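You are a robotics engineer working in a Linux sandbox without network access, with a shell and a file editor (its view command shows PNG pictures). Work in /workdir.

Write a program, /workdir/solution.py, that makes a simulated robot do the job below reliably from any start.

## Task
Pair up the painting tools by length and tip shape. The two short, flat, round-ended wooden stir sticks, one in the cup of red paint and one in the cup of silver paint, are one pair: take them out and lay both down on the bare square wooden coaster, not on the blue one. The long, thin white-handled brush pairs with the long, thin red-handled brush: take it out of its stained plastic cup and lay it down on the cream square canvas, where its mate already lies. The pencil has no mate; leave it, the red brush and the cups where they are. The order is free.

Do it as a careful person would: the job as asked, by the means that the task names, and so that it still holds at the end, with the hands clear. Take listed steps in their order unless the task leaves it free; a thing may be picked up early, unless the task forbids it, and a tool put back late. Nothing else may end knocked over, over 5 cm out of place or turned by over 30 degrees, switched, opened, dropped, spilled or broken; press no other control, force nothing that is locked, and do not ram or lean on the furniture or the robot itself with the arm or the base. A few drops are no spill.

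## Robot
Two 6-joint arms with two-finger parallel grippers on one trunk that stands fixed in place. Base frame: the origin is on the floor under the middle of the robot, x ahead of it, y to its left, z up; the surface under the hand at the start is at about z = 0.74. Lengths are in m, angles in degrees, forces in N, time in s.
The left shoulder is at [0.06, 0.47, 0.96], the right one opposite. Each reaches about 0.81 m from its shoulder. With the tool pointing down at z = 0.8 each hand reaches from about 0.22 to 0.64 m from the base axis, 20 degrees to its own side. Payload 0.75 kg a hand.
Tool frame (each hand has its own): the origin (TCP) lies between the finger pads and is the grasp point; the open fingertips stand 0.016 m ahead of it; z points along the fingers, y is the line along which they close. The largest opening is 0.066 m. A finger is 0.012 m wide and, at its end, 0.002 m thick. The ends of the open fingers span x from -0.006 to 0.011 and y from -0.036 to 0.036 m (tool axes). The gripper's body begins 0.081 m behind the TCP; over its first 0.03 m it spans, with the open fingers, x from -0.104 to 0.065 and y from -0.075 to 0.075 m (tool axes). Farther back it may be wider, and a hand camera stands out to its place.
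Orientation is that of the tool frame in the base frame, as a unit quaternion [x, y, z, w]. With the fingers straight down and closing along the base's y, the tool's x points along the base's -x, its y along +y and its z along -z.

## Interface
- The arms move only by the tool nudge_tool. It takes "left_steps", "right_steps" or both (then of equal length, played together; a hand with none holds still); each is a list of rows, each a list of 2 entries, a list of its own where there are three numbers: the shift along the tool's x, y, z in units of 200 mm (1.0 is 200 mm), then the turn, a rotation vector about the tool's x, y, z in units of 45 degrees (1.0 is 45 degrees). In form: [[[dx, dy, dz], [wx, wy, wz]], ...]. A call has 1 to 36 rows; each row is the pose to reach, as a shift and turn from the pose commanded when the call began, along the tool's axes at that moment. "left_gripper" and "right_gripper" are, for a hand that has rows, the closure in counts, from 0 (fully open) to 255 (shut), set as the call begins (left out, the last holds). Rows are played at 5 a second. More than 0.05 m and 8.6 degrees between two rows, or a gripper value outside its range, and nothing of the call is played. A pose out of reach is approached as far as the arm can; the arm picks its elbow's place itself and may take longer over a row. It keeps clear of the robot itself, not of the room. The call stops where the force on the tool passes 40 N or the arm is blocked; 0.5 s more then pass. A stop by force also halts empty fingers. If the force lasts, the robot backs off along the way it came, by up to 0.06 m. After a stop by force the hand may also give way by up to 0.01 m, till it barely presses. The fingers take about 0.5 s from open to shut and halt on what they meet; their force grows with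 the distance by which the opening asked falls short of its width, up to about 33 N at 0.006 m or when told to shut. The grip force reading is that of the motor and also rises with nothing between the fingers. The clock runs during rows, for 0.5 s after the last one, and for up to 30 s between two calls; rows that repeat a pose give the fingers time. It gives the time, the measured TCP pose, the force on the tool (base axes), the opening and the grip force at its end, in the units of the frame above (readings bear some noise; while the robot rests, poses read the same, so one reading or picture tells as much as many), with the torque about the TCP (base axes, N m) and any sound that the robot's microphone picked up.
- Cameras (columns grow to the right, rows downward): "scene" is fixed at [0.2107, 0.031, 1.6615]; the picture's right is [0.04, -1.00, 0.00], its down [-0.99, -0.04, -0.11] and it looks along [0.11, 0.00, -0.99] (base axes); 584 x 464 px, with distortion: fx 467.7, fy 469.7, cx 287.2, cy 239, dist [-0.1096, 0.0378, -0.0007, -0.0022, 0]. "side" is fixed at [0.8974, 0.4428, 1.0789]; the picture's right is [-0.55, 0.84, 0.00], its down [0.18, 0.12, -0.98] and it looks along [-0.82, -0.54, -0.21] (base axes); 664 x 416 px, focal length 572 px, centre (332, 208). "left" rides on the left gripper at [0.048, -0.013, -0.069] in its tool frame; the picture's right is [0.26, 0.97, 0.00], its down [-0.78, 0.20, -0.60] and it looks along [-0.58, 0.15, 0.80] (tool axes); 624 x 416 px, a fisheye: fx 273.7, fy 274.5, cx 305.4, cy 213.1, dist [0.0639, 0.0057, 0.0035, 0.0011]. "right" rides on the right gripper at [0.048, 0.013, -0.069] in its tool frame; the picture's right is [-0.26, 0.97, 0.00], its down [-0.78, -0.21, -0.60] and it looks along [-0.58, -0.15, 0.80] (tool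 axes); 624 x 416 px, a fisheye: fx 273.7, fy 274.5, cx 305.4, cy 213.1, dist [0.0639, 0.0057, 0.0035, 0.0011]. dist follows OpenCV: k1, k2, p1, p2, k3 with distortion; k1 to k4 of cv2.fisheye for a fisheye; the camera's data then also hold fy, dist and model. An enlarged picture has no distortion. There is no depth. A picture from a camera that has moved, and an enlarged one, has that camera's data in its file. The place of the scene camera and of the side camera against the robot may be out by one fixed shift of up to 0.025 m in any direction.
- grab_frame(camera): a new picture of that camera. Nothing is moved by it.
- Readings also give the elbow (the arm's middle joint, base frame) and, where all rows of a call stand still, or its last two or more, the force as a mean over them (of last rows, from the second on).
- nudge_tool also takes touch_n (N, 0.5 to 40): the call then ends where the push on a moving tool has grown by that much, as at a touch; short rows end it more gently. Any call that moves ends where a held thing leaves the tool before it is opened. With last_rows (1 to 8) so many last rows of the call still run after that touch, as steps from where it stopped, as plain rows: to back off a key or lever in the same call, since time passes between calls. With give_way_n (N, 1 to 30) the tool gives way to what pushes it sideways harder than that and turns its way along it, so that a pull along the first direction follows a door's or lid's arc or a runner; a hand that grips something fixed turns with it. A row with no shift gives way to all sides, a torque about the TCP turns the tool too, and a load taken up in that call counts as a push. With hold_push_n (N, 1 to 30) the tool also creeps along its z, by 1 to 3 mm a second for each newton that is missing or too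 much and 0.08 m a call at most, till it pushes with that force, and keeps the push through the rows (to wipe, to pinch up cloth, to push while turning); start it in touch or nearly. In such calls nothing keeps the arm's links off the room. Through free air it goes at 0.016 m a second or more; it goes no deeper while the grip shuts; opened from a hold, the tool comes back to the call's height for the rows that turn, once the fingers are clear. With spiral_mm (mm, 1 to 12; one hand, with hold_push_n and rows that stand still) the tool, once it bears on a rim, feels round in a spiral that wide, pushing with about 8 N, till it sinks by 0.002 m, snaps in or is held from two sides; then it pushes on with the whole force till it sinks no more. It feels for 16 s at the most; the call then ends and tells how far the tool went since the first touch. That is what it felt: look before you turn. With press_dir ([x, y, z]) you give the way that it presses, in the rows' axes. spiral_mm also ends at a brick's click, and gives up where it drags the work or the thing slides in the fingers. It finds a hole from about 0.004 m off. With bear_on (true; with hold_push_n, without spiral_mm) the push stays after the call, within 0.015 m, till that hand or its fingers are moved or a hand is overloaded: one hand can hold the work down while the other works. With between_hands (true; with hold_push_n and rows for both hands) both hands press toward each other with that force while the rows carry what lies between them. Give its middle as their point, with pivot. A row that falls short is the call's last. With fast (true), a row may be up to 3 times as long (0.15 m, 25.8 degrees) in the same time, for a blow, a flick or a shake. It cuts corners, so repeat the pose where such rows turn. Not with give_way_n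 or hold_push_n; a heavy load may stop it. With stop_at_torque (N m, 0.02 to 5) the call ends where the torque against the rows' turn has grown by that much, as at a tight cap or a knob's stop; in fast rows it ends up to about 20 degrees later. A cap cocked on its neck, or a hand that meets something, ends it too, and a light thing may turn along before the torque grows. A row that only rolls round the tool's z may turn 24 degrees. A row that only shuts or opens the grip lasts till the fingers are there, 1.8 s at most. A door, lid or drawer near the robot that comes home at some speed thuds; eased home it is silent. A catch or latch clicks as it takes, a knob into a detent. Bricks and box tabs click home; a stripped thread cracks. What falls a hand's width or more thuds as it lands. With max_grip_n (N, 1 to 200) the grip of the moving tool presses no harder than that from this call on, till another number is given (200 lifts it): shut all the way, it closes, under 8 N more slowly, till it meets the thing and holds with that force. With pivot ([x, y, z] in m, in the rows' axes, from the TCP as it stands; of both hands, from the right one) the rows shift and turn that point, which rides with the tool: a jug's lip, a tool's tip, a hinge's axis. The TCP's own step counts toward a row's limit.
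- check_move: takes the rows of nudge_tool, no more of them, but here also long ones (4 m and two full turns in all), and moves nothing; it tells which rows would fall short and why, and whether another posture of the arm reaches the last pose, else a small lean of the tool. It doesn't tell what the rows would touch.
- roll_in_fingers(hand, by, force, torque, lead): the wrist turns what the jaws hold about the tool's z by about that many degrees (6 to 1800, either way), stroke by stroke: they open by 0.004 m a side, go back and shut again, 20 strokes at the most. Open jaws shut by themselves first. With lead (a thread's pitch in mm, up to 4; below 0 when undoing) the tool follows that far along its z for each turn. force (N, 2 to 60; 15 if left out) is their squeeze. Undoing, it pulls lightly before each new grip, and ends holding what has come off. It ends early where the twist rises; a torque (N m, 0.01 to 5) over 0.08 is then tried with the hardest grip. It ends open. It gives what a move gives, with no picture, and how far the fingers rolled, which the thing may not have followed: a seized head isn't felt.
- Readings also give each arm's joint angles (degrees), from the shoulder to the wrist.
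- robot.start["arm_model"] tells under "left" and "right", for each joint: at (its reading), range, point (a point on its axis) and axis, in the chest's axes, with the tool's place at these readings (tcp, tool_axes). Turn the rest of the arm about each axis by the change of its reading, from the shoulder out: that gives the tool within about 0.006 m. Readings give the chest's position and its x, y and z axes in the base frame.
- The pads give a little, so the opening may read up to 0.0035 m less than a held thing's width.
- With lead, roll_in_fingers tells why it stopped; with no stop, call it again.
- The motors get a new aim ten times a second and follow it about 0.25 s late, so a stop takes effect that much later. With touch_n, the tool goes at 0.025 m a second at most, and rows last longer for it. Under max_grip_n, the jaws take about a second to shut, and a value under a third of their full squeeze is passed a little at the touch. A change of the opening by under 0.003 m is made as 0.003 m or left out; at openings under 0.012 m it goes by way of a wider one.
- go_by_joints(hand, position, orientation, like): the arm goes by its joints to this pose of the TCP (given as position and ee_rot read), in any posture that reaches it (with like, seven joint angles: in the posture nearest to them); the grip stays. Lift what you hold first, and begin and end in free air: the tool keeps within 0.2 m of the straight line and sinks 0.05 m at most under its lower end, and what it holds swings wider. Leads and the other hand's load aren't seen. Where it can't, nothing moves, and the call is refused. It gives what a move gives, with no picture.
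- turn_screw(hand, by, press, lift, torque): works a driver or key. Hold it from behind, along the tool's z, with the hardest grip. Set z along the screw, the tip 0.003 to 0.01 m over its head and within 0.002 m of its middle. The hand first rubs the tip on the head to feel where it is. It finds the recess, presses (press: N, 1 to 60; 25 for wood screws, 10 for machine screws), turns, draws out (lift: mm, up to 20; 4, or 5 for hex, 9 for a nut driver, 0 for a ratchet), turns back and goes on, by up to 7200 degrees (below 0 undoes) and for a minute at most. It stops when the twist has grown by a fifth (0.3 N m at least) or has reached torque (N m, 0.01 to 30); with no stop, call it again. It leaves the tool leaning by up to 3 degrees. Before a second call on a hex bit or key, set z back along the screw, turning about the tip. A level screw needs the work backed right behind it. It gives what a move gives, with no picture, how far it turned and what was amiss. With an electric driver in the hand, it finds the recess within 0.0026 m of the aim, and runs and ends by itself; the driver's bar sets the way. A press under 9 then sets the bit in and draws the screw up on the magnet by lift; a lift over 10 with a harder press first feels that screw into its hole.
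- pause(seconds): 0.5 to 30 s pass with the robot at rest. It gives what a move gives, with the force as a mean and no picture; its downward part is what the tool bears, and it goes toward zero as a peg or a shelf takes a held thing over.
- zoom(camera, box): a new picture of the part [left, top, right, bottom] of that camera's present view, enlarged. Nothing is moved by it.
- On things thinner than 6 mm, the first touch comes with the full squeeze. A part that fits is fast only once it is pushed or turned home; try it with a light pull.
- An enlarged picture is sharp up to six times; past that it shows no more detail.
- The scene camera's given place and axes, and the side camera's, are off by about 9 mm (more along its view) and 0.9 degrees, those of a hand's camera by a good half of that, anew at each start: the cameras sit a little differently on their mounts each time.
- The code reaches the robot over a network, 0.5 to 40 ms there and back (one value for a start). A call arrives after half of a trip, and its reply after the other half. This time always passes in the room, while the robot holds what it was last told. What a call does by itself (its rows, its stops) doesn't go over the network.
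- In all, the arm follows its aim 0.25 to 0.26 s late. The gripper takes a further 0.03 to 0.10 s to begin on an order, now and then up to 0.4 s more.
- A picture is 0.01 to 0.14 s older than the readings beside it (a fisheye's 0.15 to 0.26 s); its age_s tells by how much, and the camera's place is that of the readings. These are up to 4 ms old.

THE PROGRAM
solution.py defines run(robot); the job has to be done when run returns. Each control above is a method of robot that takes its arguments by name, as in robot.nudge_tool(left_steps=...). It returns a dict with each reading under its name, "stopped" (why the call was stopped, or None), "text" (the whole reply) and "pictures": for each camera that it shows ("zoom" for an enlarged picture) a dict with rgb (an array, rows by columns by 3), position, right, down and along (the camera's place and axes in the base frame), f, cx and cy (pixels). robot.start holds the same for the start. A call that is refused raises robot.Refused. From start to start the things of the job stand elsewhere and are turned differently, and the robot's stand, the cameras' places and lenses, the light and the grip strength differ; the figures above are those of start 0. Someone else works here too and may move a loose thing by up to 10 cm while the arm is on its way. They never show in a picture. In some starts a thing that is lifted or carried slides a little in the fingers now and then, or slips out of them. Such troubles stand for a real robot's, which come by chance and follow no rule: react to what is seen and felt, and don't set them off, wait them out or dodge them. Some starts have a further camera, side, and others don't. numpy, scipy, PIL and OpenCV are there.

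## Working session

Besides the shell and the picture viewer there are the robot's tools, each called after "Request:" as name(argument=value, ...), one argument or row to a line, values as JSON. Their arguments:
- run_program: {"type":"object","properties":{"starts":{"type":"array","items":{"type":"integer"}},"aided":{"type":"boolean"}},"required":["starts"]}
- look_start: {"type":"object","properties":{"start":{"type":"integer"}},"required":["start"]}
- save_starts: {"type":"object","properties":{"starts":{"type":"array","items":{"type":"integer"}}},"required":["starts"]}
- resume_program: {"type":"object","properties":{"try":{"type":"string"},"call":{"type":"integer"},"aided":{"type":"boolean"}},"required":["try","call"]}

Start 0 reads:
time_s: 0.0
left_position: [0.3697, 0.1948, 0.9973]
left_ee_rot: [0.0, 1.0, 0.004, -0.005]
left_force: [-0.5, 1.0, -0.1]
left_ft_torque: [-0.02, 0.0, -0.02]
left_finger_gap: 0.066
left_finger_force: 0.0
left_joint angles: [41.6, 11.9, 0.0, 86.6, 0.1, 82.2, 41.5]
left_elbow: [0.1502, 0.3901, 1.2412]
right_position: [0.3386, -0.1022, 1.008]
right_ee_rot: [0.0, 1.0, -0.005, -0.004]
right_force: [0.8, 0.8, 0.5]
right_ft_torque: [0.01, -0.01, 0.01]
right_finger_gap: 0.066
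right_finger_force: 0.0
right_joint angles: [52.9, 21.3, 0.0, 70.7, 0.0, 88.8, 52.8]
right_elbow: [0.159, -0.3389, 1.2181]
chest position: [-0.0001, 0.0001, 0.9602]
chest axes: [[1.0, -0.0002, 0.0], [0.0002, 1.0, 0.0], [0.0, 0.0, 1.0]]
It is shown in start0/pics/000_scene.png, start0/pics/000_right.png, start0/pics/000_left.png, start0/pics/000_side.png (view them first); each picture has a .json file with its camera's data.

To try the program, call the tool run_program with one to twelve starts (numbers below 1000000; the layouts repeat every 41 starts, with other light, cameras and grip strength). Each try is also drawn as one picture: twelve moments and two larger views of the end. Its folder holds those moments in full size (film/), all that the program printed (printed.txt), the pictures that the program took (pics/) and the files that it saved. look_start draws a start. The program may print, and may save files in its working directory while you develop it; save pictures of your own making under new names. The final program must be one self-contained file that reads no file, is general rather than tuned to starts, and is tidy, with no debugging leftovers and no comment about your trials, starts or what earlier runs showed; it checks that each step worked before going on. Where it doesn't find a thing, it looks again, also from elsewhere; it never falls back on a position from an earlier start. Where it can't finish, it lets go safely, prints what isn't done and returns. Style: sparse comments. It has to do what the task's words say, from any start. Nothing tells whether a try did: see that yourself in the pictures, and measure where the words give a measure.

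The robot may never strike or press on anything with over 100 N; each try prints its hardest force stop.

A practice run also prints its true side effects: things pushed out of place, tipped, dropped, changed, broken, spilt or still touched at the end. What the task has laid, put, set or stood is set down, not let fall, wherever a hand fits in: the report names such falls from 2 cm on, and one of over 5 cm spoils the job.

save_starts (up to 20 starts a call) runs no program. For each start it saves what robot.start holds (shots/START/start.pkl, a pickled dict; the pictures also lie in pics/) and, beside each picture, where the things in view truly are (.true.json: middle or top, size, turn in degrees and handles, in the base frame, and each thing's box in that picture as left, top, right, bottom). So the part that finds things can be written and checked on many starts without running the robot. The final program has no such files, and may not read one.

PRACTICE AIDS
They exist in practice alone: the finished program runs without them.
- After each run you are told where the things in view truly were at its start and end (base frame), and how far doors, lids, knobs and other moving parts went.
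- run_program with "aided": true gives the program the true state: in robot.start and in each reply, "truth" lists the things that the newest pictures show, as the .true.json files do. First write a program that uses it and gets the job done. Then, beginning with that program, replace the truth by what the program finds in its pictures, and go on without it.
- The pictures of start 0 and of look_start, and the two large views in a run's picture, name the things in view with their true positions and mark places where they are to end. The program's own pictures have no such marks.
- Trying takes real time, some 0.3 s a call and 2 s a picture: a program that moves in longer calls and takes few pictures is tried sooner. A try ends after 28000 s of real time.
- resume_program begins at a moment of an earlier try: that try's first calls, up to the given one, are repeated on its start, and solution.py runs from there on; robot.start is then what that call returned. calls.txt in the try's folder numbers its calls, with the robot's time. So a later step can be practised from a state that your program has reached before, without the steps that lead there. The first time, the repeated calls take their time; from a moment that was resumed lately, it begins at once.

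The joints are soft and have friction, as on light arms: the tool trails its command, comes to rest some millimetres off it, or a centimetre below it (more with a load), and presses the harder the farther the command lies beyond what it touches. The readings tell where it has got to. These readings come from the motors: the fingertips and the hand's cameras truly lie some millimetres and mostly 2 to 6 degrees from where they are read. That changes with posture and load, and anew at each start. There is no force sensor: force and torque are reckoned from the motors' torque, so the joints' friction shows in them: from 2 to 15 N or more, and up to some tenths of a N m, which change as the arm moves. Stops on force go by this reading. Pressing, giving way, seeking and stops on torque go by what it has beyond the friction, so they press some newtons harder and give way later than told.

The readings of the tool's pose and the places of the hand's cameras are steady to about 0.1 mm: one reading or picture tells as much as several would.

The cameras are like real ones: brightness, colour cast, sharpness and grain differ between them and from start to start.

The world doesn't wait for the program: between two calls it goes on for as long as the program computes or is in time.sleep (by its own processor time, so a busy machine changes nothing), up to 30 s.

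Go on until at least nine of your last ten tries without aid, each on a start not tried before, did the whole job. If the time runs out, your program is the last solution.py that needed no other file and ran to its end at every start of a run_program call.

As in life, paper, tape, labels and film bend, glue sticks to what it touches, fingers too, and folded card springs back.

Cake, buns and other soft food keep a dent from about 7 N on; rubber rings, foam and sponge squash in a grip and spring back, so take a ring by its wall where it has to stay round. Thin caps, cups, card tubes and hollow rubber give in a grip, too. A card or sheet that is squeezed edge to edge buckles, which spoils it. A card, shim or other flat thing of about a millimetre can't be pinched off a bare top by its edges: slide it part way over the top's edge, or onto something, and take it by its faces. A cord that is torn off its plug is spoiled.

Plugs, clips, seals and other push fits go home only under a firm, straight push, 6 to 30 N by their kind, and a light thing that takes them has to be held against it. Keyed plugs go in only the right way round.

```bash
cd /workdir; ls -laR . | head -50; cat start0/pics/*.json; nproc; free -g; python3 -c "import cv2, scipy, numpy; print(cv2.__version__, scipy.__version__, numpy.__version__)"
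```

```text
.:
total 16
drwxr-xr-x  4 agent agent 4096 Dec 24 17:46 .
drwxr-xr-x 22 root  root  4096 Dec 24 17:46 ..
drwxr-xr-x  2 agent agent 4096 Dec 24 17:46 pics
drwxr-xr-x  3 agent agent 4096 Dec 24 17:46 start0

./pics:
total 8
drwxr-xr-x 2 agent agent 4096 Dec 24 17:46 .
drwxr-xr-x 4 agent agent 4096 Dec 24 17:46 ..

./start0:
total 12
drwxr-xr-x 3 agent agent 4096 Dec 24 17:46 .
drwxr-xr-x 4 agent agent 4096 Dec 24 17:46 ..
drwxr-xr-x 2 agent agent 4096 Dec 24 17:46 pics

./start0/pics:
total 1664
drwxr-xr-x 2 agent agent   4096 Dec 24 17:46 .
drwxr-xr-x 3 agent agent   4096 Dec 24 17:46 ..
-rw-r--r-- 1 agent agent    272 Jan  1  1970 000_left.json
-rw-r--r-- 1 agent agent 424635 Jan  1  1970 000_left.png
-rw-r--r-- 1 agent agent    275 Jan  1  1970 000_right.json
-rw-r--r-- 1 agent agent 419027 Jan  1  1970 000_right.png
-rw-r--r-- 1 agent agent    275 Jan  1  1970 000_scene.json
-rw-r--r-- 1 agent agent 407916 Jan  1  1970 000_scene.png
-rw-r--r-- 1 agent agent    198 Jan  1  1970 000_side.json
-rw-r--r-- 1 agent agent 419002 Jan  1  1970 000_side.png
{"position": [0.323, 0.1815, 1.0668], "right": [-0.2561, 0.9666, 0.0097], "down": [0.7817, 0.2013, 0.5903], "along": [0.5686, 0.1588, -0.8071], "f": 273.7, "cx": 305.4, "cy": 213.1, "fy": 274.5, "dist": [0.0639, 0.0057, 0.0035, 0.0011], "model": "fisheye", "age_s": 0.224}{"position": [0.2909, -0.0893, 1.0769], "right": [0.2558, 0.9667, -0.0119], "down": [0.7799, -0.1992, 0.5933], "along": [0.5712, -0.161, -0.8049], "f": 273.7, "cx": 305.4, "cy": 213.1, "fy": 274.5, "dist": [0.0639, 0.0057, 0.0035, 0.0011], "model": "fisheye", "age_s": 0.187}{"position": [0.2107, 0.031, 1.6615], "right": [0.0432, -0.9991, 0.0], "down": [-0.9929, -0.0429, -0.1109], "along": [0.1108, 0.0048, -0.9938], "f": 467.7, "cx": 287.2, "cy":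 239.0, "fy": 469.7, "dist": [-0.1096, 0.0378, -0.0007, -0.0022, 0], "model": "radial", "age_s": 0.1}{"position": [0.8974, 0.4428, 1.0789], "right": [-0.5491, 0.8357, 0.0], "down": [0.1768, 0.1162, -0.9774], "along": [-0.8168, -0.5367, -0.2116], "f": 571.5, "cx": 332.0, "cy": 208.0, "age_s": 0.089}2
               total        used        free      shared  buff/cache   available
Mem:               3           0           3           0           0           3
Swap:              0           0           0
4.12.0 1.16.1 2.3.5
```

View /workdir/start0/pics/000_scene.png

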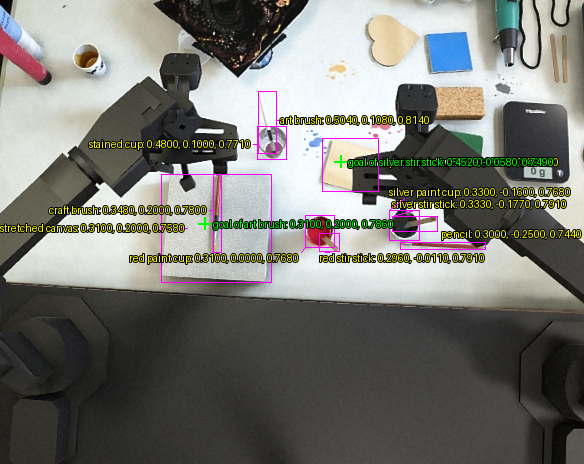

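View /workdir/start0/pics/000_right.png

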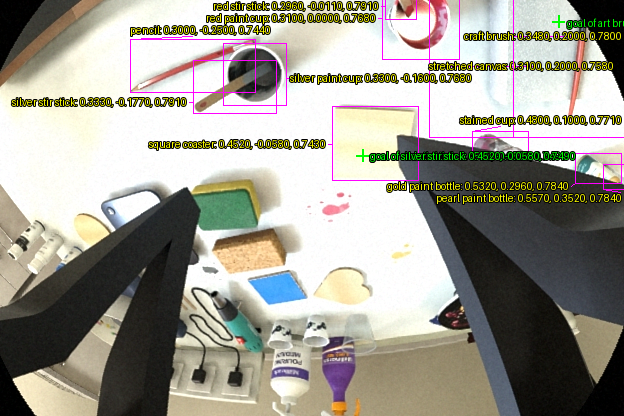

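View /workdir/start0/pics/000_left.png

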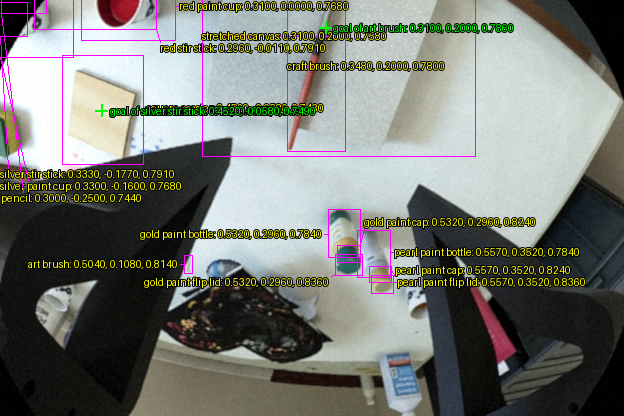

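View /workdir/start0/pics/000_side.png

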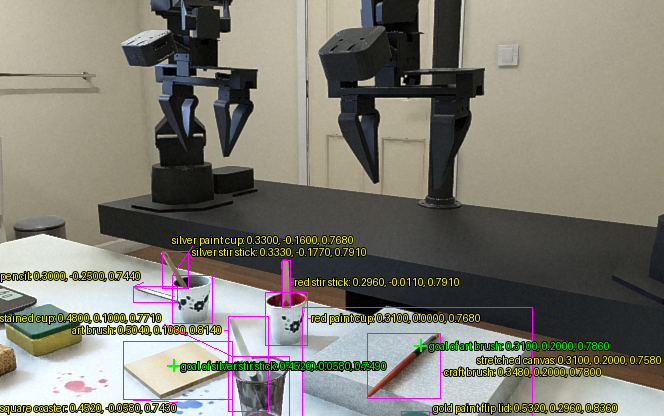

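Request:
save_starts(
  starts=[0,1,2,3,4,5,6,7,8,9,10,11,12,13,14,15,16,17,18,19],
)

```text
shots/0: start.pkl, pics/000_scene.true.json, pics/000_right.true.json, pics/000_left.true.json, pics/000_side.true.json
shots/1: start.pkl, pics/000_scene.true.json, pics/000_right.true.json, pics/000_left.true.json, pics/000_side.true.json
shots/2: start.pkl, pics/000_scene.true.json, pics/000_right.true.json, pics/000_left.true.json, pics/000_side.true.json
shots/3: start.pkl, pics/000_scene.true.json, pics/000_right.true.json, pics/000_left.true.json, pics/000_side.true.json
shots/4: start.pkl, pics/000_scene.true.json, pics/000_right.true.json, pics/000_left.true.json, pics/000_side.true.json
shots/5: start.pkl, pics/000_scene.true.json, pics/000_right.true.json, pics/000_left.true.json, pics/000_side.true.json
shots/6: start.pkl, pics/000_scene.true.json, pics/000_right.true.json, pics/000_left.true.json, pics/000_side.true.json
shots/7: start.pkl, pics/000_scene.true.json, pics/000_right.true.json, pics/000_left.true.json, pics/000_side.true.json
shots/8: start.pkl, pics/000_scene.true.json, pics/000_right.true.json, pics/000_left.true.json, pics/000_side.true.json
shots/9: start.pkl, pics/000_scene.true.json, pics/000_right.true.json, pics/000_left.true.json, pics/000_side.true.json
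shots/10: start.pkl, pics/000_scene.true.json, pics/000_right.true.json, pics/000_left.true.json, pics/000_side.true.json
shots/11: start.pkl, pics/000_scene.true.json, pics/000_right.true.json, pics/000_left.true.json, pics/000_side.true.json
shots/12: start.pkl, pics/000_scene.true.json, pics/000_right.true.json, pics/000_left.true.json, pics/000_side.true.json
shots/13: start.pkl, pics/000_scene.true.json, pics/000_right.true.json, pics/000_left.true.json, pics/000_side.true.json
shots/14: start.pkl, pics/000_scene.true.json, pics/000_right.true.json, pics/000_left.true.json, pics/000_side.true.json
shots/15: start.pkl, pics/000_scene.true.json, pics/000_right.true.json, pics/000_left.true.json, pics/000_side.true.json
shots/16: start.pkl, pics/000_scene.true.json, pics/000_right.true.json, pics/000_left.true.json, pics/000_side.true.json
shots/17: start.pkl, pics/000_scene.true.json, pics/000_right.true.json, pics/000_left.true.json, pics/000_side.true.json
shots/18: start.pkl, pics/000_scene.true.json, pics/000_right.true.json, pics/000_left.true.json, pics/000_side.true.json
shots/19: start.pkl, pics/000_scene.true.json, pics/000_right.true.json, pics/000_left.true.json, pics/000_side.true.json
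```

```bash
cd /workdir; ls shots/0 shots/0/pics; cat shots/0/pics/000_scene.true.json; echo; python3 -c "
import pickle
d=pickle.load(open('shots/0/start.pkl','rb'))
for k,v in d.items():
    if k=='pictures':
        for c,p in v.items():
            print(c,{a:(b.shape if a=='rgb' else b) for a,b in p.items()})
    else: print(k,repr(v))
"
```

```text
shots/0:
pics
start.pkl

shots/0/pics:
000_left.json
000_left.png
000_left.true.json
000_right.json
000_right.png
000_right.true.json
000_scene.json
000_scene.png
000_scene.true.json
000_side.json
000_side.png
000_side.true.json
{"time_s": 0.0, "things": [{"name": "red stir stick", "centre": [0.296, -0.011, 0.791], "size": [0.01, 0.002, 0.114], "yaw": -45.0, "tilt": 36, "foot_top_z": [0.744, 0.838], "box": [319, 233, 339, 251]}, {"name": "square coaster", "centre": [0.452, -0.058, 0.743], "size": [0.095, 0.095, 0.006], "yaw": -103.0, "tilt": 0, "foot_top_z": [0.74, 0.746], "box": [322, 138, 378, 191]}, {"name": "silver stir stick", "centre": [0.333, -0.177, 0.791], "size": [0.01, 0.002, 0.114], "yaw": 11.0, "tilt": 36, "foot_top_z": [0.744, 0.838], "box": [392, 216, 437, 231]}, {"name": "art brush", "centre": [0.504, 0.108, 0.814], "size": [0.008, 0.008, 0.16], "yaw": 110.0, "tilt": 30, "foot_top_z": [0.743, 0.885], "box": [258, 91, 276, 153]}, {"name": "stretched canvas", "centre": [0.31, 0.2, 0.758], "size": [0.2, 0.2, 0.036], "yaw": -90.0, "tilt": 0, "foot_top_z": [0.74, 0.776], "box": [161, 174, 271, 282]}, {"name": "craft brush", "centre": [0.348, 0.2, 0.78], "size": [0.008, 0.008, 0.175], "yaw": -90.0, "tilt": 90, "foot_top_z": [0.774, 0.785], "box": [213, 174, 221, 252]}, {"name": "silver paint cup", "centre": [0.33, -0.16, 0.768], "size": [0.054, 0.054, 0.056], "yaw": -90.0, "tilt": 0, "foot_top_z": [0.74, 0.796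], "box": [389, 210, 419, 240]}, {"name": "gold paint flip lid", "centre": [0.532, 0.296, 0.836], "handles": [[0.541, 0.284, 0.837]], "moves": "turns", "axis": [-0.82, -0.57, 0.0], "pivot": [0.524, 0.308, 0.832], "now": -0.0, "shut_open": [0.0, 150.0]}, {"name": "gold paint cap", "centre": [0.532, 0.296, 0.824], "size": [0.027, 0.027, 0.016], "yaw": -1.0, "tilt": 0, "foot_top_z": [0.816, 0.831]}, {"name": "red paint cup", "centre": [0.31, 0.0, 0.768], "size": [0.056, 0.052, 0.056], "yaw": -30.0, "tilt": 0, "foot_top_z": [0.74, 0.796], "box": [305, 215, 334, 247]}, {"name": "stained cup", "centre": [0.48, 0.1, 0.771], "size": [0.052, 0.052, 0.061], "yaw": -90.0, "tilt": 0, "foot_top_z": [0.74, 0.801], "box": [257, 126, 286, 159]}, {"name": "gold paint bottle", "centre": [0.532, 0.296, 0.784], "size": [0.033, 0.033, 0.088], "yaw": -1.0, "tilt": 0, "foot_top_z": [0.74, 0.828]}, {"name": "pearl paint flip lid", "centre": [0.557, 0.352, 0.836], "handles": [[0.548, 0.341, 0.837]], "moves": "turns", "axis": [-0.77, 0.64, 0.0], "pivot": [0.566, 0.363, 0.832], "now": -0.0, "shut_open": [0.0, 150.0]}, {"name": "pearl paint cap", "centre": [0.557, 0.352, 0.824], "size": [0.027, 0.027, 0.016], "yaw": -5.0, "tilt": 0, "foot_top_z": [0.816, 0.831]}, {"name": "pencil", "centre": [0.3, -0.25, 0.744], "size": [0.172, 0.008, 0.008], "yaw": -90.0, "tilt": 0, "foot_top_z": [0.74, 0.748], "box": [400, 242, 485, 249]}, {"name": "pearl paint bottle", "centre": [0.557, 0.352, 0.784], "size": [0.033, 0.033, 0.088], "yaw": -5.0, "tilt": 0, "foot_top_z": [0.74, 0.828]}]}
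stopped None
text 'time_s: 0.0\nleft_position: [0.3697, 0.1948, 0.9973]\nleft_ee_rot: [0.0, 1.0, 0.004, -0.005]\nleft_force: [-0.5, 1.0, -0.1]\nleft_ft_torque: [-0.02, 0.0, -0.02]\nleft_finger_gap: 0.066\nleft_finger_force: 0.0\nleft_joint angles: [41.6, 11.9, 0.0, 86.6, 0.1, 82.2, 41.5]\nleft_elbow: [0.1502, 0.3901, 1.2412]\nright_position: [0.3386, -0.1022, 1.008]\nright_ee_rot: [0.0, 1.0, -0.005, -0.004]\nright_force: [0.8, 0.8, 0.5]\nright_ft_torque: [0.01, -0.01, 0.01]\nright_finger_gap: 0.066\nright_finger_force: 0.0\nright_joint angles: [52.9, 21.3, 0.0, 70.7, 0.0, 88.8, 52.8]\nright_elbow: [0.159, -0.3389, 1.2181]\nchest position: [-0.0001, 0.0001, 0.9602]\nchest axes: [[1.0, -0.0002, 0.0], [0.0002, 1.0, 0.0], [0.0, 0.0, 1.0]]'
time_s 0.0
left_position [0.3697, 0.1948, 0.9973]
left_ee_rot [0.0, 1.0, 0.004, -0.005]
left_force [-0.5, 1.0, -0.1]
left_ft_torque [-0.02, 0.0, -0.02]
left_finger_gap 0.066
left_finger_force 0.0
left_joint angles [41.6, 11.9, 0.0, 86.6, 0.1, 82.2, 41.5]
left_elbow [0.1502, 0.3901, 1.2412]
right_position [0.3386, -0.1022, 1.008]
right_ee_rot [0.0, 1.0, -0.005, -0.004]
right_force [0.8, 0.8, 0.5]
right_ft_torque [0.01, -0.01, 0.01]
right_finger_gap 0.066
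right_finger_force 0.0
right_joint angles [52.9, 21.3, 0.0, 70.7, 0.0, 88.8, 52.8]
right_elbow [0.159, -0.3389, 1.2181]
chest position [-0.0001, 0.0001, 0.9602]
chest axes [[1.0, -0.0002, 0.0], [0.0002, 1.0, 0.0], [0.0, 0.0, 1.0]]
scene {'position': array([0.2107, 0.031 , 1.6615]), 'right': array([ 0.0432, -0.9991,  0.    ]), 'down': array([-0.9929, -0.0429, -0.1109]), 'along': array([ 0.1108,  0.0048, -0.9938]), 'f': 467.7, 'cx': 287.2, 'cy': 239.0, 'fy': 469.7, 'dist': array([-0.1096,  0.0378, -0.0007, -0.0022,  0.    ]), 'model': 'radial', 'age_s': 0.1, 'rgb': (464, 584, 3)}
right {'position': array([ 0.2909, -0.0893,  1.0769]), 'right': array([ 0.2558,  0.9667, -0.0119]), 'down': array([ 0.7799, -0.1992,  0.5933]), 'along': array([ 0.5712, -0.161 , -0.8049]), 'f': 273.7, 'cx': 305.4, 'cy': 213.1, 'fy': 274.5, 'dist': array([0.0639, 0.0057, 0.0035, 0.0011]), 'model': 'fisheye', 'age_s': 0.187, 'rgb': (416, 624, 3)}
left {'position': array([0.323 , 0.1815, 1.0668]), 'right': array([-0.2561,  0.9666,  0.0097]), 'down': array([0.7817, 0.2013, 0.5903]), 'along': array([ 0.5686,  0.1588, -0.8071]), 'f': 273.7, 'cx': 305.4, 'cy': 213.1, 'fy': 274.5, 'dist': array([0.0639, 0.0057, 0.0035, 0.0011]), 'model': 'fisheye', 'age_s': 0.224, 'rgb': (416, 624, 3)}
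side {'position': array([0.8974, 0.4428, 1.0789]), 'right': array([-0.5491,  0.8357,  0.    ]), 'down': array([ 0.1768,  0.1162, -0.9774]), 'along': array([-0.8168, -0.5367, -0.2116]), 'f': 571.5, 'cx': 332.0, 'cy': 208.0, 'age_s': 0.089, 'rgb': (416, 664, 3)}
arm_model {'left': {'at': [41.59, 11.9, 0.0, 86.63, 0.08, 82.22, 41.5], 'range': [[-175.0, 175.0], [-104.0, 70.0], [0.0, 0.0], [2.0, 178.0], [-175.0, 175.0], [-105.0, 126.0], [-175.0, 175.0]], 'point': [[0.06, 0.47, -0.048], [0.06, 0.47, 0.0], [0.06, 0.47, 0.0], [0.1498, 0.3903, 0.2813], [0.2978, 0.259, 0.2516], [0.3717, 0.1933, 0.2368], [0.3706, 0.1941, 0.1321]], 'axis': [[0.0, 0.0, -1.0], [0.6638, 0.7479, 0.0], [0.0, 0.0, 0.0], [0.6638, 0.7479, 0.0], [-0.7396, 0.6565, 0.1483], [0.6637, 0.748, -0.0013], [0.0106, -0.0077, 0.9999]], 'slides': [False, False, False, False, False, False, False], 'tcp': [0.3697, 0.1949, 0.0371], 'tool_axes': [[-1.0, 0.0005, 0.0098], [0.0006, 1.0, 0.0077], [-0.0098, 0.0077, -0.9999]]}, 'right': {'at': [52.87, 21.26, 0.0, 70.72, -0.01, 88.75, 52.84], 'range': [[-175.0, 175.0], [-104.0, 70.0], [0.0, 0.0], [2.0, 178.0], [-175.0, 175.0], [-105.0, 126.0], [-175.0, 175.0]], 'point': [[0.06, -0.47, -0.0481], [0.06, -0.47, 0.0], [0.06, -0.47, 0.0], [0.1592, -0.339, 0.258], [0.2798, -0.1797, 0.2511], [0.3402, -0.1, 0.2477], [0.3394, -0.1011, 0.1429]], 'axis': [[0.0, 0.0, 1.0], [-0.7972, 0.6037, 0.0], [0.0, 0.0, 0.0], [-0.7972, 0.6037, 0.0], [0.6033, 0.7968, -0.0344], [-0.7972, 0.6037, -0.0001], [-0.0076, -0.0102, -0.9999]], 'slides': [False, False, False, False, False, False, False], 'tcp': [0.3387, -0.102, 0.0479], 'tool_axes': [[-1.0, 0.0003, 0.0068], [0.0003, 0.9999, -0.0102], [-0.0068, -0.0102, -0.9999]]}}
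```

Request:
save_starts(
  starts=[20,21,22,23,24,25,26,27,28,29],
)

```text
shots/20: start.pkl, pics/000_scene.true.json, pics/000_right.true.json, pics/000_left.true.json, pics/000_side.true.json
shots/21: start.pkl, pics/000_scene.true.json, pics/000_right.true.json, pics/000_left.true.json, pics/000_side.true.json
shots/22: start.pkl, pics/000_scene.true.json, pics/000_right.true.json, pics/000_left.true.json, pics/000_side.true.json
shots/23: start.pkl, pics/000_scene.true.json, pics/000_right.true.json, pics/000_left.true.json, pics/000_side.true.json
shots/24: start.pkl, pics/000_scene.true.json, pics/000_right.true.json, pics/000_left.true.json, pics/000_side.true.json
shots/25: start.pkl, pics/000_scene.true.json, pics/000_right.true.json, pics/000_left.true.json, pics/000_side.true.json
shots/26: start.pkl, pics/000_scene.true.json, pics/000_right.true.json, pics/000_left.true.json, pics/000_side.true.json
shots/27: start.pkl, pics/000_scene.true.json, pics/000_right.true.json, pics/000_left.true.json, pics/000_side.true.json
shots/28: start.pkl, pics/000_scene.true.json, pics/000_right.true.json, pics/000_left.true.json, pics/000_side.true.json
shots/29: start.pkl, pics/000_scene.true.json, pics/000_right.true.json, pics/000_left.true.json, pics/000_side.true.json
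```

```bash
cd /workdir; mkdir -p dev; cat > dev/mont.py <<'E'
import cv2, numpy as np, sys
def mont(files, cols, out, scale=1.0, crop=None, labels=None):
    ims=[]
    for i,f in enumerate(files):
        im=cv2.imread(f) if isinstance(f,str) else f
        if crop: im=im[crop[1]:crop[3],crop[0]:crop[2]]
        im=cv2.resize(im,None,fx=scale,fy=scale,interpolation=cv2.INTER_CUBIC if scale>1 else cv2.INTER_AREA)
        if labels: cv2.putText(im,str(labels[i]),(3,16),0,0.55,(0,255,255),2)
        ims.append(im)
    h=max(i.shape[0] for i in ims); w=max(i.shape[1] for i in ims)
    rows=(len(ims)+cols-1)//cols
    M=np.zeros((rows*h,cols*w,3),np.uint8)
    for i,im in enumerate(ims):
        r,c=divmod(i,cols); M[r*h:r*h+im.shape[0],c*w:c*w+im.shape[1]]=im
    cv2.imwrite(out,M)
E
python3 -c "
import sys; sys.path.insert(0,'dev')
from mont import *
mont([f'shots/{i}/pics/000_scene.png' for i in range(12)],3,'dev/m1.png',1.0,(0,0,584,340),list(range(12)))
mont([f'shots/{i}/pics/000_scene.png' for i in range(12,24)],3,'dev/m2.png',1.0,(0,0,584,340),list(range(12,24)))
"
python3 - <<'E'
import json,glob,pickle
for n in ['red stir stick','red paint cup','silver stir stick','silver paint cup','art brush','stained cup','square coaster','stretched canvas','craft brush','pencil']:
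    print(n)
    for i in range(30):
        T={}
        for f in glob.glob(f'shots/{i}/pics/*.true.json'):
            for t in json.load(open(f))['things']: T[t['name']]=t
        t=T.get(n)
        if t and i<14: print('  ',i,t['centre'],t['size'],t['yaw'],t['tilt'],t['foot_top_z'])
E
```

```text
red stir stick
   0 [0.296, -0.011, 0.791] [0.01, 0.002, 0.114] -45.0 36 [0.744, 0.838]
   1 [0.296, 0.089, 0.791] [0.01, 0.002, 0.114] -45.0 36 [0.744, 0.838]
   2 [0.346, -0.011, 0.791] [0.01, 0.002, 0.114] -45.0 36 [0.744, 0.838]
   3 [0.346, -0.011, 0.791] [0.01, 0.002, 0.114] -45.0 36 [0.744, 0.838]
   4 [0.296, -0.011, 0.791] [0.01, 0.002, 0.114] -45.0 36 [0.744, 0.838]
   5 [0.296, 0.039, 0.791] [0.01, 0.002, 0.114] -45.0 36 [0.744, 0.838]
   6 [0.296, 0.089, 0.791] [0.01, 0.002, 0.114] -45.0 36 [0.744, 0.838]
   7 [0.296, 0.039, 0.791] [0.01, 0.002, 0.114] -45.0 36 [0.744, 0.838]
   8 [0.346, -0.011, 0.791] [0.01, 0.002, 0.114] -45.0 36 [0.744, 0.838]
   9 [0.296, 0.039, 0.791] [0.01, 0.002, 0.114] -45.0 36 [0.744, 0.838]
   10 [0.296, 0.039, 0.791] [0.01, 0.002, 0.114] -45.0 36 [0.744, 0.838]
   11 [0.296, -0.011, 0.791] [0.01, 0.002, 0.114] -45.0 36 [0.744, 0.838]
   12 [0.296, 0.039, 0.791] [0.01, 0.002, 0.114] -45.0 36 [0.744, 0.838]
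   13 [0.296, -0.011, 0.791] [0.01, 0.002, 0.114] -45.0 36 [0.744, 0.838]
red paint cup
   0 [0.31, 0.0, 0.768] [0.056, 0.052, 0.056] -30.0 0 [0.74, 0.796]
   1 [0.31, 0.1, 0.768] [0.056, 0.052, 0.056] -30.0 0 [0.74, 0.796]
   2 [0.36, 0.0, 0.768] [0.056, 0.052, 0.056] -30.0 0 [0.74, 0.796]
   3 [0.36, 0.0, 0.768] [0.056, 0.052, 0.056] -30.0 0 [0.74, 0.796]
   4 [0.31, 0.0, 0.768] [0.056, 0.052, 0.056] -30.0 0 [0.74, 0.796]
   5 [0.31, 0.05, 0.768] [0.056, 0.052, 0.056] -30.0 0 [0.74, 0.796]
   6 [0.31, 0.1, 0.768] [0.056, 0.052, 0.056] -30.0 0 [0.74, 0.796]
   7 [0.31, 0.05, 0.768] [0.056, 0.052, 0.056] -30.0 0 [0.74, 0.796]
   8 [0.36, 0.0, 0.768] [0.056, 0.052, 0.056] -30.0 0 [0.74, 0.796]
   9 [0.31, 0.05, 0.768] [0.056, 0.052, 0.056] -30.0 0 [0.74, 0.796]
   10 [0.31, 0.05, 0.768] [0.056, 0.052, 0.056] -30.0 0 [0.74, 0.796]
   11 [0.31, 0.0, 0.768] [0.056, 0.052, 0.056] -30.0 0 [0.74, 0.796]
   12 [0.31, 0.05, 0.768] [0.056, 0.052, 0.056] -30.0 0 [0.74, 0.796]
   13 [0.31, 0.0, 0.768] [0.056, 0.052, 0.056] -30.0 0 [0.74, 0.796]
silver stir stick
   0 [0.333, -0.177, 0.791] [0.01, 0.002, 0.114] 11.0 36 [0.744, 0.838]
   1 [0.333, -0.077, 0.791] [0.01, 0.002, 0.114] 11.0 36 [0.744, 0.838]
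   2 [0.383, -0.177, 0.791] [0.01, 0.002, 0.114] 11.0 36 [0.744, 0.838]
   3 [0.383, -0.177, 0.791] [0.01, 0.002, 0.114] 11.0 36 [0.744, 0.838]
   4 [0.333, -0.177, 0.791] [0.01, 0.002, 0.114] 11.0 36 [0.744, 0.838]
   5 [0.333, -0.127, 0.791] [0.01, 0.002, 0.114] 11.0 36 [0.744, 0.838]
   6 [0.333, -0.077, 0.791] [0.01, 0.002, 0.114] 11.0 36 [0.744, 0.838]
   7 [0.333, -0.127, 0.791] [0.01, 0.002, 0.114] 11.0 36 [0.744, 0.838]
   8 [0.383, -0.177, 0.791] [0.01, 0.002, 0.114] 11.0 36 [0.744, 0.838]
   9 [0.333, -0.127, 0.791] [0.01, 0.002, 0.114] 11.0 36 [0.744, 0.838]
   10 [0.333, -0.127, 0.791] [0.01, 0.002, 0.114] 11.0 36 [0.744, 0.838]
   11 [0.333, -0.177, 0.791] [0.01, 0.002, 0.114] 11.0 36 [0.744, 0.838]
   12 [0.333, -0.127, 0.791] [0.01, 0.002, 0.114] 11.0 36 [0.744, 0.838]
   13 [0.333, -0.177, 0.791] [0.01, 0.002, 0.114] 11.0 36 [0.744, 0.838]
silver paint cup
   0 [0.33, -0.16, 0.768] [0.054, 0.054, 0.056] -90.0 0 [0.74, 0.796]
   1 [0.33, -0.06, 0.768] [0.054, 0.054, 0.056] -90.0 0 [0.74, 0.796]
   2 [0.38, -0.16, 0.768] [0.054, 0.054, 0.056] -90.0 0 [0.74, 0.796]
   3 [0.38, -0.16, 0.768] [0.054, 0.054, 0.056] -90.0 0 [0.74, 0.796]
   4 [0.33, -0.16, 0.768] [0.054, 0.054, 0.056] -90.0 0 [0.74, 0.796]
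   5 [0.33, -0.11, 0.768] [0.054, 0.054, 0.056] -90.0 0 [0.74, 0.796]
   6 [0.33, -0.06, 0.768] [0.054, 0.054, 0.056] -90.0 0 [0.74, 0.796]
   7 [0.33, -0.11, 0.768] [0.054, 0.054, 0.056] -90.0 0 [0.74, 0.796]
   8 [0.38, -0.16, 0.768] [0.054, 0.054, 0.056] -90.0 0 [0.74, 0.796]
   9 [0.33, -0.11, 0.768] [0.054, 0.054, 0.056] -90.0 0 [0.74, 0.796]
   10 [0.33, -0.11, 0.768] [0.054, 0.054, 0.056] -90.0 0 [0.74, 0.796]
   11 [0.33, -0.16, 0.768] [0.054, 0.054, 0.056] -90.0 0 [0.74, 0.796]
   12 [0.33, -0.11, 0.768] [0.054, 0.054, 0.056] -90.0 0 [0.74, 0.796]
   13 [0.33, -0.16, 0.768] [0.054, 0.054, 0.056] -90.0 0 [0.74, 0.796]
art brush
   0 [0.504, 0.108, 0.814] [0.008, 0.008, 0.16] 110.0 30 [0.743, 0.885]
   1 [0.504, 0.208, 0.814] [0.008, 0.008, 0.16] 110.0 30 [0.743, 0.885]
   2 [0.554, 0.108, 0.814] [0.008, 0.008, 0.16] 110.0 30 [0.743, 0.885]
   3 [0.554, 0.108, 0.814] [0.008, 0.008, 0.16] 110.0 30 [0.743, 0.885]
   4 [0.504, 0.108, 0.814] [0.008, 0.008, 0.16] 110.0 30 [0.743, 0.885]
   5 [0.504, 0.158, 0.814] [0.008, 0.008, 0.16] 110.0 30 [0.743, 0.885]
   6 [0.504, 0.208, 0.814] [0.008, 0.008, 0.16] 110.0 30 [0.743, 0.885]
   7 [0.504, 0.158, 0.814] [0.008, 0.008, 0.16] 110.0 30 [0.743, 0.885]
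   8 [0.554, 0.108, 0.814] [0.008, 0.008, 0.16] 110.0 30 [0.743, 0.885]
   9 [0.504, 0.158, 0.814] [0.008, 0.008, 0.16] 110.0 30 [0.743, 0.885]
   10 [0.504, 0.158, 0.814] [0.008, 0.008, 0.16] 110.0 30 [0.743, 0.885]
   11 [0.504, 0.108, 0.814] [0.008, 0.008, 0.16] 110.0 30 [0.743, 0.885]
   12 [0.504, 0.158, 0.814] [0.008, 0.008, 0.16] 110.0 30 [0.743, 0.885]
   13 [0.504, 0.108, 0.814] [0.008, 0.008, 0.16] 110.0 30 [0.743, 0.885]
stained cup
   0 [0.48, 0.1, 0.771] [0.052, 0.052, 0.061] -90.0 0 [0.74, 0.801]
   1 [0.48, 0.2, 0.771] [0.052, 0.052, 0.061] -90.0 0 [0.74, 0.801]
   2 [0.53, 0.1, 0.771] [0.052, 0.052, 0.061] -90.0 0 [0.74, 0.801]
   3 [0.53, 0.1, 0.771] [0.052, 0.052, 0.061] -90.0 0 [0.74, 0.801]
   4 [0.48, 0.1, 0.771] [0.052, 0.052, 0.061] -90.0 0 [0.74, 0.801]
   5 [0.48, 0.15, 0.771] [0.052, 0.052, 0.061] -90.0 0 [0.74, 0.801]
   6 [0.48, 0.2, 0.771] [0.052, 0.052, 0.061] -90.0 0 [0.74, 0.801]
   7 [0.48, 0.15, 0.771] [0.052, 0.052, 0.061] -90.0 0 [0.74, 0.801]
   8 [0.53, 0.1, 0.771] [0.052, 0.052, 0.061] -90.0 0 [0.74, 0.801]
   9 [0.48, 0.15, 0.771] [0.052, 0.052, 0.061] -90.0 0 [0.74, 0.801]
   10 [0.48, 0.15, 0.771] [0.052, 0.052, 0.061] -90.0 0 [0.74, 0.801]
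   11 [0.48, 0.1, 0.771] [0.052, 0.052, 0.061] -90.0 0 [0.74, 0.801]
   12 [0.48, 0.15, 0.771] [0.052, 0.052, 0.061] -90.0 0 [0.74, 0.801]
   13 [0.48, 0.1, 0.771] [0.052, 0.052, 0.061] -90.0 0 [0.74, 0.801]
square coaster
   0 [0.452, -0.058, 0.743] [0.095, 0.095, 0.006] -103.0 0 [0.74, 0.746]
   1 [0.572, -0.005, 0.743] [0.095, 0.095, 0.006] -65.0 0 [0.74, 0.746]
   2 [0.598, -0.023, 0.743] [0.095, 0.095, 0.006] 163.0 0 [0.74, 0.746]
   3 [0.564, -0.01, 0.743] [0.095, 0.095, 0.006] -134.0 0 [0.74, 0.746]
   4 [0.58, -0.033, 0.743] [0.095, 0.095, 0.006] -128.0 0 [0.74, 0.746]
   5 [0.552, 0.038, 0.743] [0.095, 0.095, 0.006] 1.0 0 [0.74, 0.746]
   6 [0.507, 0.059, 0.743] [0.095, 0.095, 0.006] -125.0 0 [0.74, 0.746]
   7 [0.516, -0.047, 0.743] [0.095, 0.095, 0.006] 63.0 0 [0.74, 0.746]
   8 [0.567, -0.103, 0.743] [0.095, 0.095, 0.006] -15.0 0 [0.74, 0.746]
   9 [0.477, -0.005, 0.743] [0.095, 0.095, 0.006] 38.0 0 [0.74, 0.746]
   10 [0.496, -0.013, 0.743] [0.095, 0.095, 0.006] -127.0 0 [0.74, 0.746]
   11 [0.501, -0.132, 0.743] [0.095, 0.095, 0.006] -127.0 0 [0.74, 0.746]
   12 [0.499, 0.035, 0.743] [0.095, 0.095, 0.006] 167.0 0 [0.74, 0.746]
   13 [0.579, -0.06, 0.743] [0.095, 0.095, 0.006] -34.0 0 [0.74, 0.746]
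stretched canvas
   0 [0.31, 0.2, 0.758] [0.2, 0.2, 0.036] -90.0 0 [0.74, 0.776]
   1 [0.31, 0.3, 0.758] [0.2, 0.2, 0.036] -90.0 0 [0.74, 0.776]
   2 [0.36, 0.2, 0.758] [0.2, 0.2, 0.036] -90.0 0 [0.74, 0.776]
   3 [0.36, 0.2, 0.758] [0.2, 0.2, 0.036] -90.0 0 [0.74, 0.776]
   4 [0.31, 0.2, 0.758] [0.2, 0.2, 0.036] -90.0 0 [0.74, 0.776]
   5 [0.31, 0.25, 0.758] [0.2, 0.2, 0.036] -90.0 0 [0.74, 0.776]
   6 [0.31, 0.3, 0.758] [0.2, 0.2, 0.036] -90.0 0 [0.74, 0.776]
   7 [0.31, 0.25, 0.758] [0.2, 0.2, 0.036] -90.0 0 [0.74, 0.776]
   8 [0.36, 0.2, 0.758] [0.2, 0.2, 0.036] -90.0 0 [0.74, 0.776]
   9 [0.31, 0.25, 0.758] [0.2, 0.2, 0.036] -90.0 0 [0.74, 0.776]
   10 [0.31, 0.25, 0.758] [0.2, 0.2, 0.036] -90.0 0 [0.74, 0.776]
   11 [0.31, 0.2, 0.758] [0.2, 0.2, 0.036] -90.0 0 [0.74, 0.776]
   12 [0.31, 0.25, 0.758] [0.2, 0.2, 0.036] -90.0 0 [0.74, 0.776]
   13 [0.31, 0.2, 0.758] [0.2, 0.2, 0.036] -90.0 0 [0.74, 0.776]
craft brush
   0 [0.348, 0.2, 0.78] [0.008, 0.008, 0.175] -90.0 90 [0.774, 0.785]
   1 [0.348, 0.3, 0.78] [0.008, 0.008, 0.175] -90.0 90 [0.774, 0.785]
   2 [0.398, 0.2, 0.78] [0.008, 0.008, 0.175] -90.0 90 [0.774, 0.785]
   3 [0.398, 0.2, 0.78] [0.008, 0.008, 0.175] -90.0 90 [0.774, 0.785]
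   4 [0.348, 0.2, 0.78] [0.008, 0.008, 0.175] -90.0 90 [0.774, 0.785]
   5 [0.348, 0.25, 0.78] [0.008, 0.008, 0.175] -90.0 90 [0.774, 0.785]
   6 [0.348, 0.3, 0.78] [0.008, 0.008, 0.175] -90.0 90 [0.774, 0.785]
   7 [0.347, 0.25, 0.78] [0.008, 0.008, 0.175] -90.0 90 [0.774, 0.785]
   8 [0.398, 0.2, 0.78] [0.008, 0.008, 0.175] -90.0 90 [0.774, 0.785]
   9 [0.348, 0.25, 0.78] [0.008, 0.008, 0.175] -90.0 90 [0.774, 0.785]
   10 [0.348, 0.25, 0.78] [0.008, 0.008, 0.175] -90.0 90 [0.774, 0.785]
   11 [0.348, 0.2, 0.78] [0.008, 0.008, 0.175] -90.0 90 [0.774, 0.785]
   12 [0.348, 0.25, 0.78] [0.008, 0.008, 0.175] -90.0 90 [0.774, 0.785]
   13 [0.348, 0.2, 0.78] [0.008, 0.008, 0.175] -90.0 90 [0.774, 0.785]
pencil
   0 [0.3, -0.25, 0.744] [0.172, 0.008, 0.008] -90.0 0 [0.74, 0.748]
   1 [0.3, -0.15, 0.744] [0.172, 0.008, 0.008] -90.0 0 [0.74, 0.748]
   2 [0.35, -0.25, 0.744] [0.172, 0.008, 0.008] -90.0 0 [0.74, 0.748]
   3 [0.35, -0.25, 0.744] [0.172, 0.008, 0.008] -90.0 0 [0.74, 0.748]
   4 [0.3, -0.25, 0.744] [0.172, 0.008, 0.008] -90.0 0 [0.74, 0.748]
   5 [0.3, -0.2, 0.744] [0.172, 0.008, 0.008] -90.0 0 [0.74, 0.748]
   6 [0.3, -0.15, 0.744] [0.172, 0.008, 0.008] -90.0 0 [0.74, 0.748]
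   7 [0.3, -0.2, 0.744] [0.172, 0.008, 0.008] -90.0 0 [0.74, 0.748]
   8 [0.35, -0.25, 0.744] [0.172, 0.008, 0.008] -90.0 0 [0.74, 0.748]
   9 [0.3, -0.2, 0.744] [0.172, 0.008, 0.008] -90.0 0 [0.74, 0.748]
   10 [0.3, -0.2, 0.744] [0.172, 0.008, 0.008] -90.0 0 [0.74, 0.748]
   11 [0.3, -0.25, 0.744] [0.172, 0.008, 0.008] -90.0 0 [0.74, 0.748]
   12 [0.3, -0.2, 0.744] [0.172, 0.008, 0.008] -90.0 0 [0.74, 0.748]
   13 [0.3, -0.25, 0.744] [0.172, 0.008, 0.008] -90.0 0 [0.74, 0.748]
```

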